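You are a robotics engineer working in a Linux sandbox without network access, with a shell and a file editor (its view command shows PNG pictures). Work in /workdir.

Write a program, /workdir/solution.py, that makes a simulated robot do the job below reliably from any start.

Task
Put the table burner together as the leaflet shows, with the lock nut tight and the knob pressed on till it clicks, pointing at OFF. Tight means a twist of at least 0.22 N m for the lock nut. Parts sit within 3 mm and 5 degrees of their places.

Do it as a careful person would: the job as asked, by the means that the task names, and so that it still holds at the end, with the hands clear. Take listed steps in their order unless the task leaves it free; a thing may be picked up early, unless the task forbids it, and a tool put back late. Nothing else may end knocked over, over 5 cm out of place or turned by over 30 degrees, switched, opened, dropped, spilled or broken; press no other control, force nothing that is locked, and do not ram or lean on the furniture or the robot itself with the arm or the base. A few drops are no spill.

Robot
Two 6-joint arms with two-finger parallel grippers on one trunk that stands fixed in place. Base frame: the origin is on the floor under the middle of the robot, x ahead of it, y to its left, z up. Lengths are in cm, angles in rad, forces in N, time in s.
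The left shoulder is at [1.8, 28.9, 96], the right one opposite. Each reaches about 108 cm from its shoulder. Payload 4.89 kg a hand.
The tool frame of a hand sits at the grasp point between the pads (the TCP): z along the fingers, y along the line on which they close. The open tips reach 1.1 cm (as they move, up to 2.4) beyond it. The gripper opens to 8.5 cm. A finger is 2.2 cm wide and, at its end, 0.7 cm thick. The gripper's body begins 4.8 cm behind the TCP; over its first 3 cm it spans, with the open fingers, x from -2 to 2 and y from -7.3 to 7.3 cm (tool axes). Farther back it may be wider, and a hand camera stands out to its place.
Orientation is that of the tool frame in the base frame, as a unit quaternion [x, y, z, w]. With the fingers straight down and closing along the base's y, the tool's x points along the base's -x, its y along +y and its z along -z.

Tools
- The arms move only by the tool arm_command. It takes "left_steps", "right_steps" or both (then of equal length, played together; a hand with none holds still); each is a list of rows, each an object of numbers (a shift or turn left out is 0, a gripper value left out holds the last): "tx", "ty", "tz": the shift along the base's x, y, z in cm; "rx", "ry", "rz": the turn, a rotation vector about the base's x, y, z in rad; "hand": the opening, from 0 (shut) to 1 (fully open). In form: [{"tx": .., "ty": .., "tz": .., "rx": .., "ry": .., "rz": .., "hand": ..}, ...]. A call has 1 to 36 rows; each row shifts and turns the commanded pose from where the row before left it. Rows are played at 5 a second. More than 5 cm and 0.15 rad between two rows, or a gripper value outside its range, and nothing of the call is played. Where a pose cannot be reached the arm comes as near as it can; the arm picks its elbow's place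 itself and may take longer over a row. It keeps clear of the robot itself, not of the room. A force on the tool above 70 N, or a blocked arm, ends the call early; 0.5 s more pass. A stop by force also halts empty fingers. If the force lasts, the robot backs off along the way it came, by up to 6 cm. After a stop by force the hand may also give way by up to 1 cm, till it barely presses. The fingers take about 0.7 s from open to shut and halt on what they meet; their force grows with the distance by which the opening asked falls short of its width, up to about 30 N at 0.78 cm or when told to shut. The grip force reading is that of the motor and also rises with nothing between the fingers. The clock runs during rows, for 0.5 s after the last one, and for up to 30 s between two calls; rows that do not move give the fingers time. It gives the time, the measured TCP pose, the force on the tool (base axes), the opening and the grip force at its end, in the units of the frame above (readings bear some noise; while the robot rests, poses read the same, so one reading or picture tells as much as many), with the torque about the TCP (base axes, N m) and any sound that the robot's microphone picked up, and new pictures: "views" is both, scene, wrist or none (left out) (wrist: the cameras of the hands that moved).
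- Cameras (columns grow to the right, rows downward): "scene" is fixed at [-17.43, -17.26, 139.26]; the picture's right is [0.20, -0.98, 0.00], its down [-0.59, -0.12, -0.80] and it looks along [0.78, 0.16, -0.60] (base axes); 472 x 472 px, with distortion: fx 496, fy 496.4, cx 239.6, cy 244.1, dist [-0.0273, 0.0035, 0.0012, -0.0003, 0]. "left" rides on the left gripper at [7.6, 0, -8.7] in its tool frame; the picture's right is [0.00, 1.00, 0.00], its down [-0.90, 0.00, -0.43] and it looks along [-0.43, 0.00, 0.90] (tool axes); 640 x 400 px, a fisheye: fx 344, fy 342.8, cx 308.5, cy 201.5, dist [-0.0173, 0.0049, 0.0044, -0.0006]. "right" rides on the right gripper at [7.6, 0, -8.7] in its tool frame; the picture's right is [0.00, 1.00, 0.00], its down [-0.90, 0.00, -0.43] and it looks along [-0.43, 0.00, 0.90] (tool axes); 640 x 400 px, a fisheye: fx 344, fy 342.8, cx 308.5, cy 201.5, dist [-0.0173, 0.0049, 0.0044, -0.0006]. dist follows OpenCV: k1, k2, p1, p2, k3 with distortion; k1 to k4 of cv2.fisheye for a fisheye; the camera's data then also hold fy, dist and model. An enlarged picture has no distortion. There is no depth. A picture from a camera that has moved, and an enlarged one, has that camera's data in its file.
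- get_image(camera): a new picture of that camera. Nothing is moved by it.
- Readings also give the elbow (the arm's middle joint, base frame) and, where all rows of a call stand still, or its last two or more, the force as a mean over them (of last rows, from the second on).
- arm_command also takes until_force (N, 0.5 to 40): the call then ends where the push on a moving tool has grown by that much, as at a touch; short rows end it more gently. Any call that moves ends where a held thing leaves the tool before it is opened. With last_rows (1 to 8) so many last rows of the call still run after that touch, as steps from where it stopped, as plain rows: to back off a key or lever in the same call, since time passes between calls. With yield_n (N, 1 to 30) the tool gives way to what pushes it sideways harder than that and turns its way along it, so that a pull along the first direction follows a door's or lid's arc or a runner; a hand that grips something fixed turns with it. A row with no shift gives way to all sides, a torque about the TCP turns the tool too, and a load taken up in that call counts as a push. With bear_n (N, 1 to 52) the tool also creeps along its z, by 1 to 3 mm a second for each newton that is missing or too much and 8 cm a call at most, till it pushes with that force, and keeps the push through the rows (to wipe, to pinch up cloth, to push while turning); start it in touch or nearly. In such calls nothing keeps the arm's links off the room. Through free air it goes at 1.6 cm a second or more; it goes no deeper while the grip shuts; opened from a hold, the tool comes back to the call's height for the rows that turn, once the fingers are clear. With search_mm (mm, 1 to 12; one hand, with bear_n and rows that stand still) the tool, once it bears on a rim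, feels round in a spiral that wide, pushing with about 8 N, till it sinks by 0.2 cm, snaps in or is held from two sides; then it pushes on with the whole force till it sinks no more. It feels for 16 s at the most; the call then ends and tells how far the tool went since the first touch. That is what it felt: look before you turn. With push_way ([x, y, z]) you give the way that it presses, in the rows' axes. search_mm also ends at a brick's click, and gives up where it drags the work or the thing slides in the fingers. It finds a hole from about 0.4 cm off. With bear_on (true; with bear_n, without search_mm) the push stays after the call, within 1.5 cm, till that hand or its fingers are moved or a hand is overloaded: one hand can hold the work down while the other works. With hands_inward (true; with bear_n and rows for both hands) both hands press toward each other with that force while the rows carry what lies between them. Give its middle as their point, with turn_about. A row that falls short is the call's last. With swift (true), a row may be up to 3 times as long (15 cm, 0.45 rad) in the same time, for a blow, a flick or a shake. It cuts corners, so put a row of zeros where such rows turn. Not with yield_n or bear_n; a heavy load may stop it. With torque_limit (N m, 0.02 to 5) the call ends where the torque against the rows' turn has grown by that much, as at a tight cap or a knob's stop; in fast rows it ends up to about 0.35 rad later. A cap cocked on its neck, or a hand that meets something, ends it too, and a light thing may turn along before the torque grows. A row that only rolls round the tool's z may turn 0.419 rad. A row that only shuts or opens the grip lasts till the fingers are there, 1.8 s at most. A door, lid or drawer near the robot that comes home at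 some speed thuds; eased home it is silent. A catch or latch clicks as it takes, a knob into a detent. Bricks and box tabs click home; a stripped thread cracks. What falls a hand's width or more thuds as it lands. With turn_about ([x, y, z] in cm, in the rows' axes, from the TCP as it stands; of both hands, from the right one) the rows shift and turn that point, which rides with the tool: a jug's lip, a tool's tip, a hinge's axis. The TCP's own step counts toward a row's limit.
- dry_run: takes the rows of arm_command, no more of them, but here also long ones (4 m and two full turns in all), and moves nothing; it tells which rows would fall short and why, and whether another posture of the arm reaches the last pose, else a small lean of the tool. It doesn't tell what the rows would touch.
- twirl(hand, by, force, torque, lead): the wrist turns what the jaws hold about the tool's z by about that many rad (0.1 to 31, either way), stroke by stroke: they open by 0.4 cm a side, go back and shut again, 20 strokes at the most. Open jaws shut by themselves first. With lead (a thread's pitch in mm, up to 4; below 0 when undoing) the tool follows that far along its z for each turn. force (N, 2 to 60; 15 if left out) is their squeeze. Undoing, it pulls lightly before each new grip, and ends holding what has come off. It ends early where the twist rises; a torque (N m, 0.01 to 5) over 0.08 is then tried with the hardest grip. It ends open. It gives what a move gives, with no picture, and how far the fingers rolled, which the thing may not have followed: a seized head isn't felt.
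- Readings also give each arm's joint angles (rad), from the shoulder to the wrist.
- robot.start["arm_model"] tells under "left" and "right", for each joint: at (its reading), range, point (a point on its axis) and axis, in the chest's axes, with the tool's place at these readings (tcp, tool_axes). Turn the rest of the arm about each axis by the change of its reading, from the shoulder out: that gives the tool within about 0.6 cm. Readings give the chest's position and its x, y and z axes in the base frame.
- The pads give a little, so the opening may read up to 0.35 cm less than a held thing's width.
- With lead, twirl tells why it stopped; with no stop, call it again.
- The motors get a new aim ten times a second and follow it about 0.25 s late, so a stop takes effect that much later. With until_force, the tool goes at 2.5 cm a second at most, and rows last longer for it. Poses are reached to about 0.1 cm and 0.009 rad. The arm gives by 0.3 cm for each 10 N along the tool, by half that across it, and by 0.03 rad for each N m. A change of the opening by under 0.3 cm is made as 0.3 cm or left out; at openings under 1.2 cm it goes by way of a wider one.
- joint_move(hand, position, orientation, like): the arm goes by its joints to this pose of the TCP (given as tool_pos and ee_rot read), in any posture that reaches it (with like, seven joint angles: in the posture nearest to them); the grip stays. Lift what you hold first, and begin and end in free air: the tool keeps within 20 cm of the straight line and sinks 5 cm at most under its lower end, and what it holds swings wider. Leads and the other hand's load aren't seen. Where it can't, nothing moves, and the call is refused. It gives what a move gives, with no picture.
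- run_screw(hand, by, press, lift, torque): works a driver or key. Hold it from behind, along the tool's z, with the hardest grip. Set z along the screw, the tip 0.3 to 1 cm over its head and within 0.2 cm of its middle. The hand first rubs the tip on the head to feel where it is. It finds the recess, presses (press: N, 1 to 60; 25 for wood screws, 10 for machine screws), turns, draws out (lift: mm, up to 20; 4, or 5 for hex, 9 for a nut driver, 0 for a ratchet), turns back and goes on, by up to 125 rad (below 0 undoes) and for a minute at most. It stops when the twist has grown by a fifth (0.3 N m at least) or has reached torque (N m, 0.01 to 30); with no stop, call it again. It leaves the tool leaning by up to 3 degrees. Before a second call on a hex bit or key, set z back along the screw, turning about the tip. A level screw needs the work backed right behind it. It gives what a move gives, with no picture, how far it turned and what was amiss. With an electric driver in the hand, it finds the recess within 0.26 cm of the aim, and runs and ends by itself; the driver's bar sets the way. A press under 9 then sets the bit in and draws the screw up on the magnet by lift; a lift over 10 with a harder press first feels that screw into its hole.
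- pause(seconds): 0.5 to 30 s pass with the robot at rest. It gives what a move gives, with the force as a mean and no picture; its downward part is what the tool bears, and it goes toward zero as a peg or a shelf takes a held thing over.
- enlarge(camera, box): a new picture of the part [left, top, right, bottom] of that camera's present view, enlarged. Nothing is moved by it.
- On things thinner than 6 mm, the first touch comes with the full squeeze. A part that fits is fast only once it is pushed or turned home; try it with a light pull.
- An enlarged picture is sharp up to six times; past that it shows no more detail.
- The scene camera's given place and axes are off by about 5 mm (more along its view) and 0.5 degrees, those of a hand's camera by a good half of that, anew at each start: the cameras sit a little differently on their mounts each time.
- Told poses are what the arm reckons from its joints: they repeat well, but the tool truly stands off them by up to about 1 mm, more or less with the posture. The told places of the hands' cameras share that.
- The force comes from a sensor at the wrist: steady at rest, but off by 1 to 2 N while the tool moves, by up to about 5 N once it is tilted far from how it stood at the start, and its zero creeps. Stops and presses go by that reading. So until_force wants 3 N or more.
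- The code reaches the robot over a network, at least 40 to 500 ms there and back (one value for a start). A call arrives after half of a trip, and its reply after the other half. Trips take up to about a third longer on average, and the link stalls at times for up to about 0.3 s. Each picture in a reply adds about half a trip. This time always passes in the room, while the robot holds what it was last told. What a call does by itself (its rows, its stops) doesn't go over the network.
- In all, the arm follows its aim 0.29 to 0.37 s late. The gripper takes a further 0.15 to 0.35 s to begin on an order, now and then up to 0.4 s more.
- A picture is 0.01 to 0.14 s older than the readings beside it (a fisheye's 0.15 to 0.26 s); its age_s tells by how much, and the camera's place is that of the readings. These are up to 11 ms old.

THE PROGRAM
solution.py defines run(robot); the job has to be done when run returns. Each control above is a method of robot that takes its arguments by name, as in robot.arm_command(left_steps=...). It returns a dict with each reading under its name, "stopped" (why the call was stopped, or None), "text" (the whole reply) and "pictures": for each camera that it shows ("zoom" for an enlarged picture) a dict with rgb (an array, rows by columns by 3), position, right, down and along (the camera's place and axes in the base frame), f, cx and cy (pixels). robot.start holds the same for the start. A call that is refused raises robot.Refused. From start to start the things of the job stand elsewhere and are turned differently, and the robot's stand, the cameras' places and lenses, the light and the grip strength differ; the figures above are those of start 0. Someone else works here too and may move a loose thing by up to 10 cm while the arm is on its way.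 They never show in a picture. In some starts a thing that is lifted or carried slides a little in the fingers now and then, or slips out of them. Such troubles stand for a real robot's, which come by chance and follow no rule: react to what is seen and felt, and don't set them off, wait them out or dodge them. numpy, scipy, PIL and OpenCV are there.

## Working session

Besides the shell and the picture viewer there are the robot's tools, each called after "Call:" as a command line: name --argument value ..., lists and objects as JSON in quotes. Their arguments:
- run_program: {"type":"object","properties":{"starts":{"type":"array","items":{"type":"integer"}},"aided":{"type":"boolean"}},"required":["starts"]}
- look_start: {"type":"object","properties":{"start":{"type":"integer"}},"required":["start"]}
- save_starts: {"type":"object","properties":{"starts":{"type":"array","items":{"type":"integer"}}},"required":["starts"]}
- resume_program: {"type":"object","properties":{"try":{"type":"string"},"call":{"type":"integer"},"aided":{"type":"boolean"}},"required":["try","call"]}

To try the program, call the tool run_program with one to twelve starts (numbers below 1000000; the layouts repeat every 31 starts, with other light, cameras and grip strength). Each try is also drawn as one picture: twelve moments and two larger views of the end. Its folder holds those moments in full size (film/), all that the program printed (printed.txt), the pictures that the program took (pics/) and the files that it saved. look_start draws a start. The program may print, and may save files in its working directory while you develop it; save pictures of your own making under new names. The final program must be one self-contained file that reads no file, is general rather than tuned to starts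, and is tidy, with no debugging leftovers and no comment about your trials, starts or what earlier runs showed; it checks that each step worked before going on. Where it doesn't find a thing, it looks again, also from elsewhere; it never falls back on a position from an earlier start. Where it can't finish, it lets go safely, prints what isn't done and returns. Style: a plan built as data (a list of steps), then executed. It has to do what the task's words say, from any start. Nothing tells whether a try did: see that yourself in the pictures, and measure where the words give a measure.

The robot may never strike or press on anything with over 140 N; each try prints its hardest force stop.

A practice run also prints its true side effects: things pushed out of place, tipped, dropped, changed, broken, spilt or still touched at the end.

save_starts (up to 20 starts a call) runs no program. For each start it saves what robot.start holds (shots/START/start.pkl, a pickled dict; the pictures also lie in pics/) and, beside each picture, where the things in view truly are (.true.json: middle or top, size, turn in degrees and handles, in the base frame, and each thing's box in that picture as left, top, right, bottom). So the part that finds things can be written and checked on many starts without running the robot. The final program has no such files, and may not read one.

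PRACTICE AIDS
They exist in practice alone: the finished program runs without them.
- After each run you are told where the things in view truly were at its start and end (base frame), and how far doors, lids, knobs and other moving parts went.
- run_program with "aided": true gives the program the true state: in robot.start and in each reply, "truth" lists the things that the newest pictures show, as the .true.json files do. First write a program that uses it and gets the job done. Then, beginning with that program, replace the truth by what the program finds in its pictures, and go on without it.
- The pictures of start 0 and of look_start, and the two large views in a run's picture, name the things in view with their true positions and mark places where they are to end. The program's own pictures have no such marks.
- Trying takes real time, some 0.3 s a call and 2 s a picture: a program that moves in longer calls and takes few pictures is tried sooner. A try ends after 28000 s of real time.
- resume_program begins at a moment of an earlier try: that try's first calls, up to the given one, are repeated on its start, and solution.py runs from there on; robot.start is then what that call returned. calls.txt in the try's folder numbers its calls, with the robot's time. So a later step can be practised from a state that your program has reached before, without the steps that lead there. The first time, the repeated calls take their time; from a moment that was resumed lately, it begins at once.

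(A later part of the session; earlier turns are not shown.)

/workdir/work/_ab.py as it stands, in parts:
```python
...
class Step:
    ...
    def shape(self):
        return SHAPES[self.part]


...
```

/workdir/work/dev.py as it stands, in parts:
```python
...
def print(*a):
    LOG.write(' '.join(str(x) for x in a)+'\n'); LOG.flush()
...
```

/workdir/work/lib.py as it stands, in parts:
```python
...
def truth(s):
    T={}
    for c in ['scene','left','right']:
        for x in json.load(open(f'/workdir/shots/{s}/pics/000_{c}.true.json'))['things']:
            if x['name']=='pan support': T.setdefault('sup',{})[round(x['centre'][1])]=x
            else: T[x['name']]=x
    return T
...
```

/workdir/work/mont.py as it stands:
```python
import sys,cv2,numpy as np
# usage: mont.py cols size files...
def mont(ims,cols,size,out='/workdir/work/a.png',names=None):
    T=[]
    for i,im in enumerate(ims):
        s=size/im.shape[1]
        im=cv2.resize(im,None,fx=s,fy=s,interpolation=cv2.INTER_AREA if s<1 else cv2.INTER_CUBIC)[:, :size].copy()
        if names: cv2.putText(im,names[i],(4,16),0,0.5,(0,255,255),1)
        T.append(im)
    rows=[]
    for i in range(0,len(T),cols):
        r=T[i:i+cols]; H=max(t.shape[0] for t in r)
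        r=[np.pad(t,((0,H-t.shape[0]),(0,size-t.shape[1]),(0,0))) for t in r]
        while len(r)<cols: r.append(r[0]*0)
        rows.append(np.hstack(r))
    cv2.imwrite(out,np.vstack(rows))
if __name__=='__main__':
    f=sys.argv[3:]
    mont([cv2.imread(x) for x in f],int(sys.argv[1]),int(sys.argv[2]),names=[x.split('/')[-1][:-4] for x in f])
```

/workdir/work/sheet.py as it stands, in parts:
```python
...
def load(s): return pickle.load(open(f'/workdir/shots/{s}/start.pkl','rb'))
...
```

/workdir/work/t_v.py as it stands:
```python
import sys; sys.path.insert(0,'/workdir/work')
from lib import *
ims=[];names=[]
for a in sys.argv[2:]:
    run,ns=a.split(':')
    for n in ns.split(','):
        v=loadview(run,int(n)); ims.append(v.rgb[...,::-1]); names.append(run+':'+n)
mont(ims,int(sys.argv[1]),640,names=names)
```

```bash
cd /workdir && awk '/STEP 11/{f=1} f' runs/016_start25/log.txt | cut -c1-280 | head -24; echo; awk '/STEP 6/{f=1} /STEP 7/{f=0} f' runs/016_start25/log.txt | cut -c1-250 | head -30; echo;  awk '/STEP 6/{f=1} /STEP 7/{f=0} f' runs/016_start12/log.txt | cut -c1-250 | head -50
```

```text
[273 718s] ==== STEP 11 pan support
[274 725s]     arm_command 19  [2.61] [86.71, -12.35, 86.24] F [-0.3, -0.3, -0.5] M [0.05, -0.01, 0.03] w 2.60 0.10 
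[275 725s] track pan support at [ 87.1  -12.55  74.46] lean 2.9 head -14.8 change [0.1  0.07 0.   0.88 0.12 0.93] match 0.97 colour 1.00 0.8s ('TRUE', [89.6, -13.2, 78.1], [74.3, 82.0], 165.0, 3)
[276 728s]     arm_command 3   [87.2, -12.56, 83.76] F [0.1, -1.1, -0.3] M [0.16, 0.05, 0.04] w 2.60 0.00 
[277 730s]     arm_command 5 {'until_force': 5.0}  [87.55, -12.65, 81.82] F [0.7, -0.3, 0.0] M [0.05, 0.13, 0.02] w 2.60 0.10 
[278 731s]     arm_command 2  [0.0] [87.57, -12.63, 81.86] F [0.3, -0.6, 2.1] M [0.03, -0.02, 0.03] w 1.20 25.10 
[279 734s]     arm_command 7   [87.49, -12.64, 84.79] F [0.4, -0.5, -2.7] M [0.09, 0.07, 0.02] w 1.20 24.80 
[280 734s] track pan support at [ 87.1  -12.57  77.36] lean 2.8 head -15.1 change [ 0.12  0.01 -0.02 -0.14 -0.28 -0.23] match 0.96 colour 1.00 0.8s ('TRUE', [89.5, -13.2, 81.0], [77.2, 84.9], 165.0, 3)
[281 740s]     arm_command 26   [67.72, -10.89, 90.83] F [0.1, 1.6, -1.0] M [-0.16, 0.04, 0.01] w 0.00 20.10 heard: thud | stopped in row 20 (right hand): the held thing left the tool; the commanded pose is now the measured one
[281 740s] TROUBLE a move was stopped in row 20 (right hand): the held thing left the tool; the commanded pose is now the measured one
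[282 742s]     arm_command 4   [67.89, -11.57, 93.79] F [0.2, 0.4, -2.0] M [0.02, 0.07, -0.01] w 0.00 19.90 
[283 747s]     arm_command 19  [8.53] [60.86, -9.31, 98.1] F [-0.1, -0.5, -1.1] M [0.09, 0.0, -0.01] w 8.47 0.20 
[284 747s] search pan support [([58.8, -0.4, 88.9], 151, 0.62), ([57.3, -2.8, 88.9], 60, 0.58), ([60.6, -1.2, 87.2], 82, 0.57), ([60.4, 1.5, 91.6], 116, 0.56), ([54.8, -1.9, 87.6], 51, 0.53)] 83.8s
[285 747s] track pan support at [56.46 -3.69 93.03] lean 154.9 head 41.9 change [ 0.1   0.34 -0.7   3.83 -4.58  1.94] match 0.62 colour 1.00 0.9s ('TRUE', [61.5, 2.5, 83.6], [79.8, 87.5], 45.0, 3)
[286 747s] track pan support at [53.24  0.17 87.51] lean 65.0 head -85.8 change [-0.01 -0.13 -0.05 -8.66 -1.05 -2.25] match 0.41 colour 0.77 0.9s ('TRUE', [61.5, 2.5, 83.6], [79.8, 87.5], 45.0, 3)
[287 747s] track pan support at [63.2  -5.18 85.41] lean 81.4 head 38.4 change [ 0.02  0.04  0.06 -0.24  0.7  -0.61] match 0.52 colour 0.69 0.9s ('TRUE', [61.5, 2.5, 83.6], [79.8, 87.5], 45.0, 3)
[288 747s] track pan support at [62.45  5.66 94.53] lean 113.7 head 67.0 change [ 0.96 -0.47 -0.54 -4.89 -2.19 -1.35] match 0.46 colour 0.92 0.9s ('TRUE', [61.5, 2.5, 83.6], [79.8, 87.5], 45.0, 3)
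[289 747s] track pan support at [58.39  0.42 85.36] lean 43.6 head -97.2 change [ 0.18  0.02  0.25 -7.01 -3.29  2.59] match 0.32 colour 0.77 0.8s ('TRUE', [50.2, 2.5, 83.6], [79.8, 87.5], 135.0, 3)
[290 747s] track pan support at [60.72 -6.21 84.16] lean 101.4 head 129.9 change [-0.14 -0.28 -0.08 -2.85 -5.    6.38] match 0.47 colour 0.11 0.8s ('TRUE', [50.3, -8.8, 83.6], [79.8, 87.5], -135.0, 3)
[291 789s]     arm_command 13  [8.53] [57.44, -3.83, 103.11] F [0.3, -0.4, -1.0] M [0.08, 0.06, -0.01] w 8.47 0.00 
[292 789s] track pan support at [56.98 -3.45 93.53] lean 157.0 head 40.7 change [ 0.71  0.13 -0.26  0.34 -2.29  1.4 ] match 0.45 colour 1.00 0.8s ('TRUE', [61.5, 2.5, 83.6], [79.8, 87.5], 45.0, 3)
[293 793s]     arm_command 10  [8.53] [65.49, -14.35, 95.35] F [0.7, 0.2, -0.9] M [-0.03, 0.12, 0.01] w 8.47 0.00 
[294 793s] search pan support [([63.5, 0.4, 84.9], 149, 0.64), ([60.3, 1.5, 88.6], 137, 0.35), ([55.7, 0.7, 85.9], 93, 0.21), ([58.4, -3.5, 87.2], 54, 0.18), ([58.2, -4.5, 87.8], 49, 0.17)] 102.5s
[295 793s] track pan support at [62.43  1.85 89.43] lean 146.6 head 94.1 change [ 0.56 -0.5   0.19  9.94 -2.47 -1.27] match 0.50 colour 0.75 1.0s ('TRUE', [61.5, 2.5, 83.6], [79.8, 87.5], 45.0, 3)

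[154 474s] ==== STEP 6 enamel ring
[155 479s]     arm_command 10  [4.28] [75.53, -5.32, 81.57] F [0.0, -0.5, 0.4] M [0.06, 0.01, 0.0] w 4.25 0.10 
[156 479s] track enamel ring at [75.47 -9.59 73.96] lean 0.0 head 0.0 change [-0.05 -0.01  0.03  0.    0.    0.  ] match 0.84 colour 0.88 0.9s ('TRUE', [75.5, -9.6, 74.7], [74.0, 75.5], -7.0, 0)
[157 482s]     arm_command 3   [75.51, -5.38, 79.07] F [0.1, -0.6, 0.7] M [0.09, 0.01, -0.01] w 4.25 0.00 
[158 484s]     arm_command 5 {'until_force': 5.0}  [75.43, -5.28, 77.21] F [0.4, 0.4, -0.4] M [-0.06, 0.08, 0.0] w 4.25 0.10 
[159 486s]     arm_command 2  [0.0] [75.42, -5.28, 77.21] F [0.6, 0.7, -0.7] M [-0.09, 0.11, 0.0] w 0.00 19.80 
[160 488s]     arm_command 2  [4.28] [75.42, -5.28, 77.21] F [0.3, 0.7, -0.3] M [-0.09, 0.06, 0.0] w 4.28 0.10 
[160 488s] TROUBLE the fingers did not close on it as they should
[161 489s]     arm_command 4   [75.4, -5.28, 80.15] F [0.4, 0.6, -0.9] M [-0.08, 0.07, -0.02] w 4.28 0.10 
[162 493s]     arm_command 13  [8.53] [52.04, -6.04, 104.05] F [0.1, 0.1, -1.0] M [-0.02, 0.02, -0.01] w 8.47 0.00 
[163 493s] track body at [55.75 -3.19 79.96] lean 0.0 head 0.2 change [-0.05 -0.06 -0.   -0.   -0.    0.  ] match 0.95 colour 1.00 0.8s ('TRUE', [55.9, -4.4, 78.8], [74.0, 83.6], 0.0, 0)
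[164 497s]     arm_command 10  [8.53] [30.03, -7.01, 102.99] F [0.2, 0.3, 0.3] M [-0.04, 0.03, 0.0] w 8.47 0.10 
[165 497s] search block [([20.5, -30.8, 75.2], 0, 0.34), ([20.5, -27.0, 75.2], 0, 0.24), ([20.5, -28.8, 75.2], 0, 0.23)] 0.7s
[165 497s] search enamel ring [([48.6, 4.0, 74.7], 0, 0.19), ([48.4, 3.8, 74.7], 0, 0.18), ([50.7, 3.6, 74.7], 0, 0.0), ([50.7, -8.7, 74.7], 0, 0.0), ([50.7, -7.5, 74.7], 0, 0.0)] 1.4s
[165 497s] search gas knob [([40.1, -19.9, 75.1], 0, 0.86), ([40.0, -19.9, 75.1], 0, 0.86), ([38.4, 19.8, 75.1], 0, 0.5), ([39.8, 21.5, 75.1], 0, 0.4), ([18.9, -13.2, 75.1], 0, 0.36)] 0.9s
[166 497s] track gas knob at [ 40.14 -19.82  73.97] lean 0.0 head 0.0 change [0.09 0.07 0.   0.   0.   0.  ] match 0.90 colour 0.94 0.7s ('TRUE', [40.2, -19.8, 75.1], [74.0, 76.3], 0.0, 0)
[167 505s]     arm_command 16  [8.53] [71.99, -6.09, 100.93] F [-0.1, 0.1, -0.5] M [-0.03, -0.01, -0.01] w 8.47 0.10 
[168 505s] search block [([89.8, -6.6, 75.1], 0, 0.9), ([89.8, -6.6, 75.1], 0, 0.9), ([90.5, -3.8, 75.1], 0, 0.63)] 0.9s
[169 505s] track block at [88.89 -6.25 73.93] lean 0.0 head -14.9 change [ 0.12  0.08  0.    0.    0.   -0.08] match 0.89 colour 0.87 0.7s ('TRUE', [90.0, -6.5, 75.2], [74.0, 76.4], -15.0, 0)
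[169 505s] search enamel ring [([77.4, -14.8, 74.7], 0, 0.85), ([96.4, -3.2, 74.7], 0, 0.49), ([97.7, -5.2, 74.7], 0, 0.47), ([97.0, -3.3, 74.7], 0, 0.46), ([72.9, 21.2, 74.6], 0, 0.45)] 1.8s
[170 505s] track enamel ring at [ 77.51 -14.72  73.97] lean 0.0 head 0.0 change [ 0.08  0.04 -0.01  0.    0.    0.  ] match 0.93 colour 1.00 0.8s ('TRUE', [77.5, -14.7, 74.7], [74.0, 75.5], -5.0, 0)
[171 513s]     arm_command 7  [8.53] [81.6, -6.47, 92.43] F [0.1, 0.3, -0.3] M [-0.05, 0.03, 0.0] w 8.47 0.00 
[172 513s] track pan support at [90.51  0.26 74.38] lean 3.0 head -14.3 change [-0.01  0.11 -0.06  0.33 -0.04  0.55] match 0.91 colour 1.00 0.5s ('TRUE', [93.0, -0.4, 78.1], [74.3, 82.0], 165.0, 2)
[172 513s] track pan support at [89.44 -4.   74.4 ] lean 3.0 head -14.6 change [ 0.05  0.12 -0.03  0.65 -0.1   0.3 ] match 0.91 colour 1.00 0.3s ('TRUE', [91.8, -4.7, 78.1], [74.3, 82.0], 165.0, 2)
[172 513s] track pan support at [88.12 -8.3  74.46] lean 2.9 head -14.1 change [-0.12  0.02  0.02  0.74 -0.18  0.79] match 0.86 colour 1.00 0.3s ('TRUE', [90.7, -8.9, 78.1], [74.3, 82.0], 165.0, 2)
[172 513s] track pan support at [ 86.98 -12.59  74.46] lean 2.9 head -15.8 change [-0.11 -0.02  0.02 -0.72 -0.24 -0.86] match 0.89 colour 1.00 0.3s ('TRUE', [89.6, -13.2, 78.1], [74.3, 82.0], 165.0, 2)
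[173 519s]     arm_command 10  [4.28] [75.38, -11.01, 81.64] F [0.5, -0.2, 0.1] M [0.03, 0.08, 0.01] w 4.25 0.10 
[174 519s] track enamel ring at [ 77.48 -14.74  73.95] lean 0.0 head 0.0 change [-0.03 -0.02 -0.02  0.    0.    0.  ] match 0.90 colour 0.81 0.9s ('TRUE', [77.5, -14.7, 74.7], [74.0, 75.5], -5.0, 0)
[175 522s]     arm_command 3   [75.33, -11.04, 79.11] F [0.3, 0.3, 0.3] M [-0.06, 0.04, 0.0] w 4.25 0.10 
[176 523s]     arm_command 5 {'until_force': 5.0}  [75.34, -11.05, 77.13] F [0.6, 0.5, 0.3] M [-0.08, 0.1, 0.0] w 4.25 0.00 

[157 473s] ==== STEP 6 enamel ring
[158 478s]     arm_command 13  [4.28] [77.96, -5.79, 81.68] F [-0.4, -0.3, 0.4] M [0.03, -0.02, 0.01] w 4.32 0.10 
[159 478s] track enamel ring at [ 77.99 -10.09  74.02] lean 0.0 head 0.0 change [-0.01 -0.08  0.03  0.    0.    0.  ] match 0.80 colour 0.88 0.8s ('TRUE', [77.9, -10.1, 74.7], [74.0, 75.5], 1.0, 0)
[160 481s]     arm_command 3   [78.07, -5.87, 79.15] F [0.4, -0.2, 0.4] M [0.02, 0.06, 0.02] w 4.32 0.10 
[161 482s]     arm_command 5 {'until_force': 5.0}  [77.97, -5.79, 77.22] F [-0.4, -0.8, 0.5] M [0.12, -0.01, 0.03] w 4.32 0.20 
[162 484s]     arm_command 2  [0.0] [77.97, -5.79, 77.23] F [0.1, -0.3, 0.2] M [0.04, 0.05, 0.02] w 2.83 29.10 
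[163 486s]     arm_command 7   [77.96, -5.79, 80.18] F [-0.1, -0.1, -2.3] M [0.09, 0.0, 0.01] w 2.83 29.40 
[164 486s] track enamel ring at [ 78.   -10.07  76.96] lean 0.2 head 0.2 change [ 0.01  0.    0.   -0.07 -0.08  0.04] match 0.91 colour 0.85 0.9s ('TRUE', [77.9, -10.0, 77.7], [76.9, 78.5], 1.0, 0)
[165 491s]     arm_command 15   [57.29, -1.77, 92.96] F [0.2, -0.2, -2.3] M [0.11, 0.03, 0.01] w 2.83 28.70 
[166 491s] track body at [57.26 -6.12 80.  ] lean 0.0 head -3.6 change [-0.02 -0.   -0.    0.   -0.   -0.04] match 0.85 colour 0.80 0.9s ('TRUE', [57.1, -7.4, 78.8], [74.0, 83.6], -4.0, 0)
[167 491s] track enamel ring at [57.26 -6.02 89.64] lean 1.0 head -0.2 change [-0.05  0.06 -0.14  1.25 -0.05 -0.35] match 0.45 colour 0.85 0.9s ('TRUE', [57.2, -6.0, 89.9], [88.7, 91.2], 1.0, 4)
[167 491s] track enamel ring at [57.26 -5.98 89.21] lean 3.8 head 0.2 change [-0.06  0.1  -0.56  3.5   1.84  0.02] match 0.87 colour 0.85 0.7s ('TRUE', [57.2, -6.0, 89.9], [88.7, 91.2], 1.0, 4)
[168 494s]     arm_command 10 {'until_force': 5.0}  [57.23, -1.73, 92.89] F [-0.9, -0.2, -0.3] M [0.04, -0.1, 0.02] w 0.00 23.40 stopped in row 1 (right hand): the held thing left the tool; the commanded pose is now the measured one
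[168 494s] TROUBLE it met something on its way down
[169 496s]     arm_command 4   [57.23, -1.73, 95.9] F [-0.2, -0.3, -0.6] M [0.04, 0.01, 0.0] w 0.00 23.80 
[170 499s]     arm_command 7  [8.53] [54.55, -6.11, 97.34] F [-0.4, 0.1, -0.2] M [-0.03, -0.02, -0.01] w 8.52 0.00 
[171 499s] track enamel ring at [57.09 -6.13 83.09] lean 0.2 head -3.5 change [-0.19 -0.02 -0.51 -0.01  0.19 -0.  ] match 0.39 colour 0.00 0.9s ('TRUE', [39.7, -9.5, 74.7], [74.0, 75.5], -111.0, 0)
[171 499s] confirm enamel ring [-0.19 -0.02 -0.51 -0.01  0.19 -0.  ] 0.39
[172 503s]     arm_command 13  [8.53] [55.92, -8.45, 97.38] F [0.0, -0.2, -0.2] M [0.02, 0.02, 0.01] w 8.52 0.10 
[173 503s] track enamel ring at [56.87 -6.24 83.67] lean 1.0 head -3.5 change [-0.4  -0.14  0.07  0.3   1.    0.  ] match 0.32 colour 0.11 0.9s ('TRUE', [39.7, -9.5, 74.7], [74.0, 75.5], -111.0, 0)
[173 503s] confirm enamel ring [-0.4  -0.14  0.07  0.3   1.    0.  ] 0.32
[174 508s]     arm_command 13  [8.53] [50.61, -6.08, 98.07] F [0.3, 0.0, -0.2] M [0.02, 0.06, -0.01] w 8.52 0.00 
[175 508s] search enamel ring [([39.7, -9.5, 74.7], 0, 0.84), ([63.6, -5.7, 74.7], 0, 0.0), ([61.8, -4.2, 74.7], 0, 0.0), ([58.5, -2.1, 74.7], 0, 0.0)] 1.7s
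[176 508s] track enamel ring at [39.75 -9.48 73.97] lean 0.0 head 0.0 change [ 0.06  0.07 -0.01  0.    0.    0.  ] match 0.96 colour 0.81 1.0s ('TRUE', [39.7, -9.5, 74.7], [74.0, 75.5], -111.0, 0)
[177 514s]     arm_command 10  [4.28] [39.76, -5.2, 81.62] F [-0.3, 0.0, 0.0] M [0.0, -0.02, 0.01] w 4.24 0.00 
[178 514s] track enamel ring at [39.74 -9.48 74.02] lean 0.0 head 0.0 change [-0.01 -0.    0.05  0.    0.    0.  ] match 0.88 colour 0.87 0.8s ('TRUE', [39.7, -9.5, 74.7], [74.0, 75.5], -111.0, 0)
[179 517s]     arm_command 3   [39.68, -5.25, 79.2] F [-0.3, -0.5, 0.4] M [0.07, -0.04, 0.02] w 4.24 0.00 
[180 519s]     arm_command 6 {'until_force': 5.0}  [39.79, -5.19, 77.16] F [-0.2, -0.2, -0.1] M [0.02, -0.02, 0.0] w 4.24 0.00 
[181 520s]     arm_command 2  [0.0] [39.78, -5.19, 77.17] F [-0.4, 0.2, -0.2] M [-0.03, 0.02, -0.01] w 2.88 28.50 
[182 522s]     arm_command 7   [39.72, -5.2, 80.17] F [0.2, 0.0, -1.9] M [0.05, 0.04, -0.02] w 2.88 28.90 
[183 522s] track enamel ring at [39.8  -9.49 76.99] lean 0.3 head 0.7 change [ 0.11 -0.01 -0.01  0.04 -0.04  0.7 ] match 0.88 colour 0.85 0.9s ('TRUE', [39.7, -9.5, 77.7], [77.0, 78.5], -110.0, 0)
[184 527s]     arm_command 15   [57.23, -1.8, 92.96] F [-0.6, 0.0, -2.1] M [0.08, -0.05, 0.0] w 2.88 28.40 
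[185 527s] track body at [57.27 -6.16 80.  ] lean 0.0 head -3.6 change [-0.01 -0.04  0.   -0.    0.   -0.03] match 0.93 colour 1.00 0.8s ('TRUE', [57.1, -7.4, 78.8], [74.0, 83.6], -4.0, 0)
[186 527s] track enamel ring at [57.29 -6.12 89.82] lean 0.3 head 0.6 change [-0.01 -0.   -0.   -0.02 -0.1  -0.11] match 0.89 colour 0.85 1.0s ('TRUE', [57.2, -6.1, 90.6], [89.8, 91.4], -110.0, 0)
[187 532s]     arm_command 11 {'until_force': 5.0}  [57.26, -1.78, 88.15] F [-0.6, -0.4, -1.6] M [0.12, -0.07, -0.01] w 2.88 28.70 
[188 533s]     arm_command 2   [57.26, -1.78, 88.16] F [-0.6, -0.4, -1.6] M [0.11, -0.07, -0.01] w 2.88 28.90 
[189 533s] track enamel ring at [57.33 -6.08 85.02] lean 0.2 head 0.7 change [ 0.01  0.01  0.01  0.04 -0.04  0.06] match 0.88 colour 0.85 1.1s ('TRUE', [57.2, -6.1, 85.7], [85.0, 86.5], -110.0, 0)
[190 536s]     arm_command 3 {'until_force': 5.0}  [57.12, -1.77, 87.68] F [-0.1, -0.7, -2.0] M [0.2, -0.01, -0.01] w 2.88 29.00 
[191 538s]     arm_command 6 {'until_force': 5.0}  [57.25, -1.78, 87.1] F [-0.7, -0.4, -2.0] M [0.12, -0.04, 0.0] w 2.88 28.90 stopped in row 5 (right hand): the force on the tool changed by as much as was asked; the commanded pose now lies on the ro
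[191 538s] gap 0.35
[192 539s]     arm_command 2  [3.08] [57.26, -1.78, 87.1] F [-0.1, 0.0, 0.0] M [-0.01, -0.01, 0.0] w 3.12 0.10 
[193 541s]     arm_command 7   [57.24, -1.79, 91.05] F [-0.2, 0.1, -0.7] M [0.0, 0.0, -0.01] w 3.12 0.10 
[194 544s]     arm_command 7  [8.53] [54.52, -6.17, 97.37] F [-0.2, 0.0, -0.4] M [-0.01, -0.01, -0.01] w 8.52 0.00 
[195 544s] track enamel ring at [57.33 -6.05 83.56] lean 0.3 head -3.5 change [ 0.05  0.08 -0.04  0.06 -0.28 -0.  ] match 0.85 colour 1.00 0.9s ('TRUE', [57.2, -6.1, 84.3], [83.5, 85.0], -110.0, 0)
[195 544s] confirm enamel ring [ 0.05  0.08 -0.04  0.06 -0.28 -0.  ] 0.85
```

```bash
cd /workdir && python3 work/t_v.py 3 016_start12:261,266,270 016_start25:275,280,284 2>&1 | tail -3
```

```text
(no output)
```

View /workdir/work/a.png

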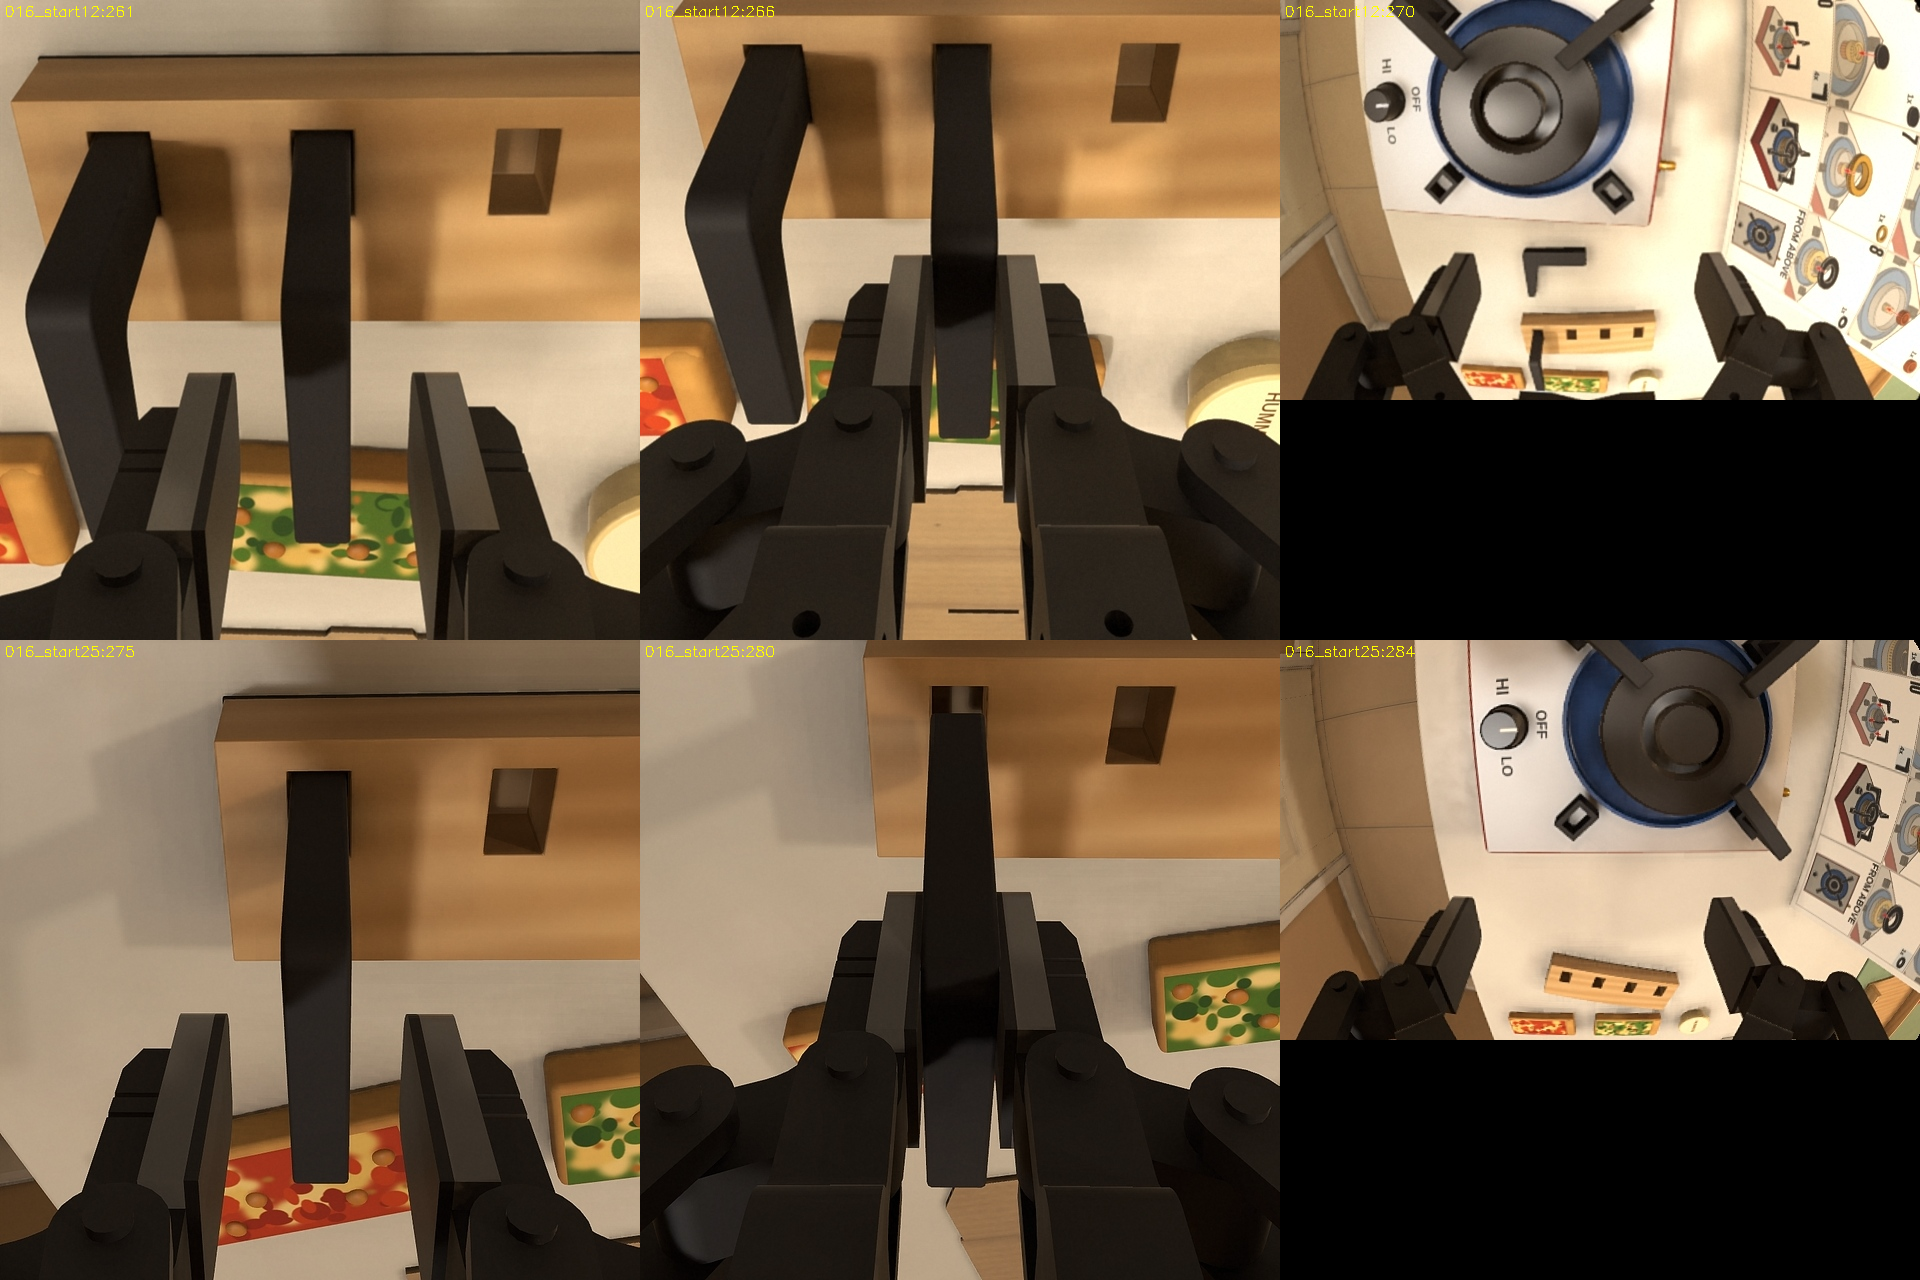

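Call:
save_starts --starts '[61,92,123,45,58,76,89,31,43,56]'

```text
shots/61: start.pkl, pics/000_scene.true.json, pics/000_right.true.json, pics/000_left.true.json
shots/92: start.pkl, pics/000_scene.true.json, pics/000_right.true.json, pics/000_left.true.json
shots/123: start.pkl, pics/000_scene.true.json, pics/000_right.true.json, pics/000_left.true.json
shots/45: start.pkl, pics/000_scene.true.json, pics/000_right.true.json, pics/000_left.true.json
shots/58: start.pkl, pics/000_scene.true.json, pics/000_right.true.json, pics/000_left.true.json
shots/76: start.pkl, pics/000_scene.true.json, pics/000_right.true.json, pics/000_left.true.json
shots/89: start.pkl, pics/000_scene.true.json, pics/000_right.true.json, pics/000_left.true.json
shots/31: start.pkl, pics/000_scene.true.json, pics/000_right.true.json, pics/000_left.true.json
shots/43: start.pkl, pics/000_scene.true.json, pics/000_right.true.json, pics/000_left.true.json
shots/56: start.pkl, pics/000_scene.true.json, pics/000_right.true.json, pics/000_left.true.json
```

```bash
cd /workdir/work && python3 - <<'E'
from lib import *
for s in [30,61,92,123,14,45,76,27,58,89,0,31,12,43,25,56]:
    T=truth(s); st=pickle.load(open(f'/workdir/shots/{s}/start.pkl','rb'))
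    l=T.get('leaflet',{}); print(s,s%31,'leaflet',l.get('centre'),l.get('size'),l.get('yaw'),l.get('tilt'),'body',T['burner body']['centre'],'L',st['left_tool_pos'],'R',st['right_tool_pos'])
ims=[cv2.imread(f'/workdir/shots/{s}/pics/000_{c}.png') for s in (30,61,92) for c in ('scene','left','right')]
ims=[cv2.resize(i,(round(i.shape[1]*400/i.shape[0]),400)) for i in ims]
cv2.imwrite('a.png',np.vstack([np.hstack(ims[3*i:3*i+3]) for i in range(3)]))
E
```

```text
30 30 leaflet [82.0, 9.2, 91.6] [42.0, 19.3, 26.5] -119.0 16 body [58.4, -3.0, 78.8] L [53.11, 17.95, 105.59] R [65.02, -32.79, 105.15]
61 30 leaflet [82.0, 9.2, 91.6] [42.0, 19.3, 26.5] -119.0 16 body [58.4, -3.0, 78.8] L [53.16, 17.74, 106.94] R [52.19, -32.19, 110.77]
92 30 leaflet [82.0, 9.2, 91.6] [42.0, 19.3, 26.5] -119.0 16 body [58.4, -3.0, 78.8] L [54.23, 14.25, 110.3] R [65.59, -34.96, 110.2]
123 30 leaflet [82.0, 9.2, 91.6] [42.0, 19.3, 26.5] -119.0 16 body [58.4, -3.0, 78.8] L [62.34, 23.2, 105.25] R [63.67, -42.29, 111.46]
14 14 leaflet [51.6, 35.5, 81.6] [42.0, 19.3, 26.5] -42.0 99 body [57.2, -6.5, 78.8] L [55.05, 10.65, 110.28] R [52.3, -30.53, 103.67]
45 14 leaflet [51.6, 35.5, 81.6] [42.0, 19.3, 26.5] -42.0 99 body [57.2, -6.5, 78.8] L [54.38, 13.79, 109.03] R [56.97, -41.01, 102.15]
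76 14 leaflet [51.6, 35.5, 81.6] [42.0, 19.3, 26.5] -42.0 99 body [57.2, -6.5, 78.8] L [54.25, 14.28, 108.21] R [54.03, -25.48, 104.05]
27 27 leaflet [73.6, 39.2, 81.6] [42.0, 19.3, 26.5] 43.0 99 body [56.1, -5.0, 78.8] L [53.96, 15.07, 109.61] R [50.96, -23.42, 107.27]
58 27 leaflet [73.6, 39.2, 81.6] [42.0, 19.3, 26.5] 43.0 99 body [56.1, -5.0, 78.8] L [56.91, 19.93, 102.38] R [51.53, -22.1, 103.45]
89 27 leaflet [73.6, 39.2, 81.6] [42.0, 19.3, 26.5] 43.0 99 body [56.1, -5.0, 78.8] L [62.35, 13.95, 101.86] R [65.47, -35.28, 109.24]
0 0 leaflet [63.0, 26.5, 87.3] [42.0, 19.3, 26.5] -6.0 0 body [55.9, -10.0, 78.8] L [54.71, 12.27, 100.67] R [63.94, -42.34, 105.22]
31 0 leaflet [63.0, 26.5, 87.3] [42.0, 19.3, 26.5] -6.0 0 body [55.9, -10.0, 78.8] L [65.18, 17.66, 105.9] R [61.25, -43.44, 107.12]
12 12 leaflet [56.0, 24.2, 87.3] [42.0, 19.3, 26.5] 1.0 0 body [57.1, -7.4, 78.8] L [53.6, 16.22, 101.77] R [65.28, -28.19, 101.83]
43 12 leaflet [56.0, 24.2, 87.3] [42.0, 19.3, 26.5] 1.0 0 body [57.1, -7.4, 78.8] L [53.96, 15.04, 106.5] R [65.29, -28.17, 106.55]
25 25 leaflet [57.5, 27.6, 87.3] [42.0, 19.3, 26.5] -3.0 0 body [55.9, -4.4, 78.8] L [54.92, 11.33, 103.39] R [56.72, -41.63, 102.46]
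56 25 leaflet [57.5, 27.6, 87.3] [42.0, 19.3, 26.5] -3.0 0 body [55.9, -4.4, 78.8] L [53.11, 17.91, 100.68] R [61.82, -36.75, 102.96]
```

View /workdir/work/a.png

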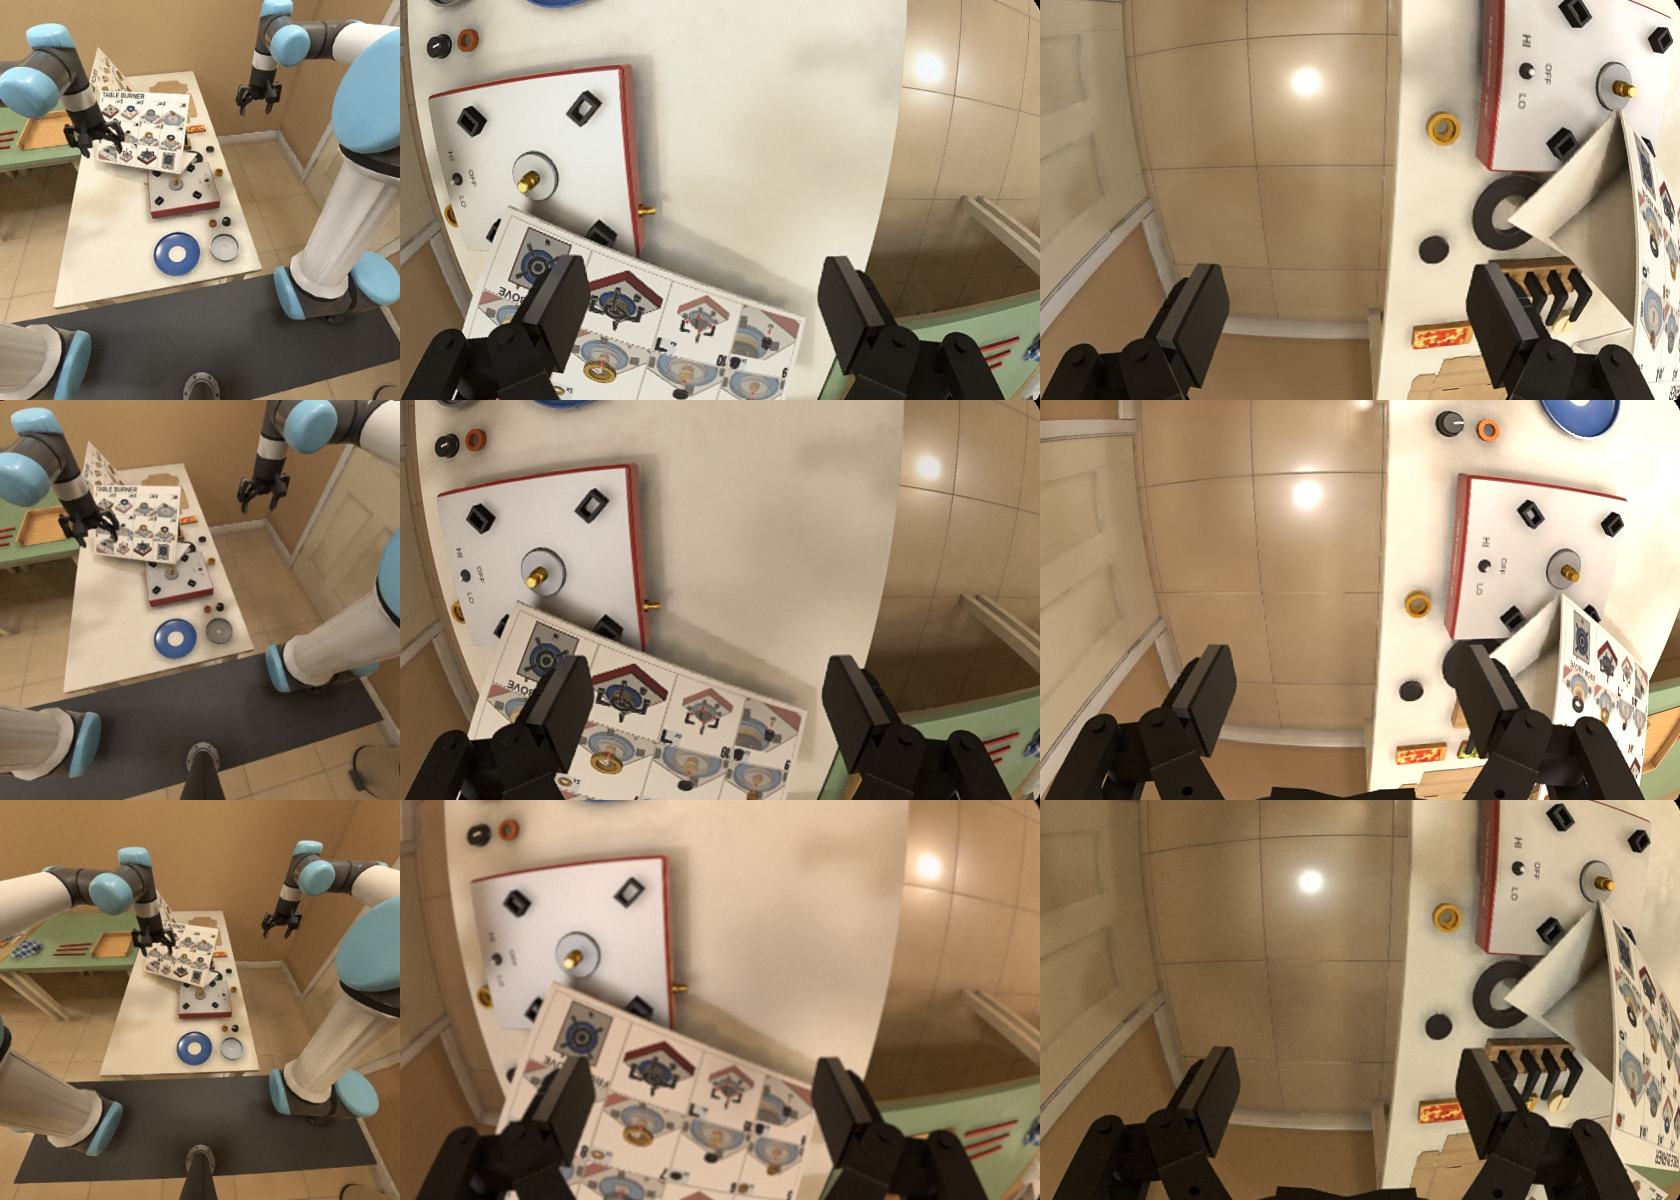

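```bash
cd /workdir && python3 - <<'E'
import glob,re
for d in sorted(glob.glob('runs/01[2-6]_*')):
    try: L=open(d+'/log.txt').read().split('\n')
    except: continue
    step=None
    for i,l in enumerate(L):
        if '==== STEP' in l: step=l.split('STEP ')[1]; part=step.split(' ',1)[1]
        if 'held thing left' in l and 'arm_command' in l:
            before=[x for x in L[:i] if 'TRUE' in x and 'track '+part in x][-1]
            after=[x for x in L[i:] if 'TRUE' in x and 'track '+part in x]
            print(d[5:],step,'|',re.sub(r' F .*? w ',' w ',l)[:130])
            print('     before',before.split("TRUE',")[1],' after',after[0].split("TRUE',")[1] if after else None)
E
grep -h "track drip dish" runs/016_start12/log.txt | cut -c1-220; grep "truly, at the end" runs/015_start13/*.txt | head -2 | cut -c1-900
```

```text
015_start10 3 small flame crown | [100 380s]     arm_command 7   [73.08, -17.8, 80.03] w 0.00 19.30 stopped in row 5 (right hand): the held thing left the tool; the
     before  [73.1, -17.8, 75.0], [74.0, 76.0], -3.0, 0)  after  [73.1, -17.8, 75.0], [74.0, 76.0], -4.0, 0)
015_start10 6 enamel ring | [170 515s]     arm_command 15   [62.93, -0.07, 91.24] w 0.00 19.70 stopped in row 10 (right hand): the held thing left the tool; t
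     before  [76.9, -7.4, 77.7], [76.9, 78.5], 0.0, 0)  after  [74.2, -4.2, 74.7], [74.0, 75.5], 17.0, 0)
015_start12 0 drip dish | [67 125s]     arm_command 7 {'until_force': 5.0}  [57.13, -14.91, 87.51] w 0.00 23.40 stopped in row 7 (right hand): the held thin
     before  [57.3, -6.5, 85.9], [82.8, 89.0], -9.0, 15)  after  [57.2, -6.1, 80.7], [80.0, 81.4], -9.0, 0)
015_start13 1 burner base | [79 165s]     arm_command 18   [29.55, -10.56, 87.1] w 0.00 36.00 stopped in row 4 (right hand): the held thing left the tool; the
     before  [28.4, -16.1, 78.0], [77.0, 79.0], -8.0, 0)  after  [28.9, -14.6, 75.0], [74.0, 76.0], -6.0, 0)
015_start13 3 small flame crown | [136 464s]     arm_command 14   [66.91, -15.81, 86.2] w 1.47 1.40 heard: thud | stopped in row 6 (right hand): the held thing left
     before  [72.3, -21.9, 78.0], [77.0, 79.0], 11.0, 0)  after  [30.0, -15.8, 1.0], [0.0, 2.0], 70.0, 0)
015_start14 1 burner base | [73 153s]     arm_command 7   [31.36, -5.21, 80.23] w 0.00 25.60 stopped in row 6 (right hand): the held thing left the tool; the 
     before  [31.3, -10.3, 75.0], [74.0, 76.0], 21.0, 0)  after  [31.2, -10.3, 75.0], [74.0, 76.0], 20.0, 0)
015_start9 5 large flame crown | [139 497s]     arm_command 7   [79.59, -0.47, 80.64] w 0.00 33.30 stopped in row 7 (right hand): the held thing left the tool; the
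     before  [78.3, 3.8, 75.0], [74.0, 76.1], -2.0, 0)  after  [78.5, 3.7, 75.0], [74.0, 76.1], -3.0, 0)
016_start12 6 enamel ring | [168 494s]     arm_command 10 {'until_force': 5.0}  [57.23, -1.73, 92.89] w 0.00 23.40 stopped in row 1 (right hand): the held thi
     before  [57.2, -6.0, 89.9], [88.7, 91.2], 1.0, 4)  after  [39.7, -9.5, 74.7], [74.0, 75.5], -111.0, 0)
016_start12 10 pan support | [267 698s]     arm_command 23   [68.83, 0.33, 91.79] w 0.00 21.80 stopped in row 18 (right hand): the held thing left the tool; th
     before  [90.2, -3.4, 78.5], [74.5, 82.5], -178.0, 5)  after  [78.5, -5.2, 74.6], [74.0, 75.2], -179.0, 90)
016_start23 5 large flame crown | [143 425s]     arm_command 16   [78.27, 0.77, 90.94] w 0.00 35.00 stopped in row 5 (right hand): the held thing left the tool; the
     before  [77.3, 5.2, 78.0], [76.9, 79.1], 0.0, 0)  after  [77.6, 5.0, 75.0], [74.0, 76.1], 0.0, 0)
016_start24 6 enamel ring | [163 458s]     arm_command 15   [69.43, -4.16, 89.34] w 0.00 13.60 stopped in row 7 (right hand): the held thing left the tool; th
     before  [77.3, -9.2, 77.7], [76.9, 78.5], 0.0, 0)  after  [77.0, -4.7, 74.7], [74.0, 75.5], 27.0, 0)
016_start25 11 pan support | [281 740s]     arm_command 26   [67.72, -10.89, 90.83] w 0.00 20.10 heard: thud | stopped in row 20 (right hand): the held thing l
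     before  [89.5, -13.2, 81.0], [77.2, 84.9], 165.0, 3)  after  [61.5, 2.5, 83.6], [79.8, 87.5], 45.0, 3)
016_start30 0 drip dish | [54 111s]     arm_command 16  [1.7] [66.08, -4.25, 88.33] w 1.64 0.10 head pan, tilt: [-0.182, 0.969] | stopped in row 5 (right ha
     before  [31.0, 1.6, 74.7], [74.0, 75.4], 2.0, 0)  after  [31.0, 1.6, 74.7], [74.0, 75.4], 2.0, 0)
[17 32s] track drip dish at [31.34  1.44 73.95] lean 0.0 head 0.0 change [ 0.08  0.06 -0.06  0.    0.    0.  ] match 0.97 colour 0.94 0.6s ('TRUE', [31.3, 1.4, 74.7], [74.0, 75.4], -7.0, 0)
[38 70s] track drip dish at [31.27  1.38 73.95] lean 0.0 head 0.0 change [-0.06 -0.06 -0.01  0.    0.    0.  ] match 0.87 colour 1.00 0.6s ('TRUE', [31.3, 1.4, 74.7], [74.0, 75.4], -7.0, 0)
[43 77s] track drip dish at [31.51  1.22 76.79] lean 1.4 head -0.9 change [ 0.18 -0.16 -0.28 -1.74 -0.29 -0.92] match 0.90 colour 0.92 0.6s ('TRUE', [31.5, 1.3, 77.5], [76.5, 78.5], -9.0, 2)
[46 82s] track drip dish at [57.32 -6.13 87.12] lean 0.6 head -1.0 change [ 0.02 -0.02 -0.02 -0.25 -0.03 -0.08] match 0.90 colour 0.92 0.7s ('TRUE', [57.3, -6.1, 87.8], [87.0, 88.6], -9.0, 1)
[49 87s] track drip dish at [57.31 -6.05 84.42] lean 0.2 head -1.7 change [ 0.02  0.01 -0.01 -0.22  0.05 -0.09] match 0.91 colour 1.00 0.7s ('TRUE', [57.3, -6.0, 85.1], [84.4, 85.9], -9.0, 0)
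[55 99s] track drip dish at [57.29 -6.07 79.94] lean 0.1 head -3.5 change [ 0.    0.04 -0.06  0.07 -0.    0.  ] match 0.96 colour 1.00 0.6s ('TRUE', [57.2, -6.1, 80.7], [80.0, 81.4], -9.0, 0)
```

```bash
cd /workdir && python3 work/t_v.py 3 016_start12:291,303,305,316,327,335 2>&1 | tail -3
```

```text
(no output)
```

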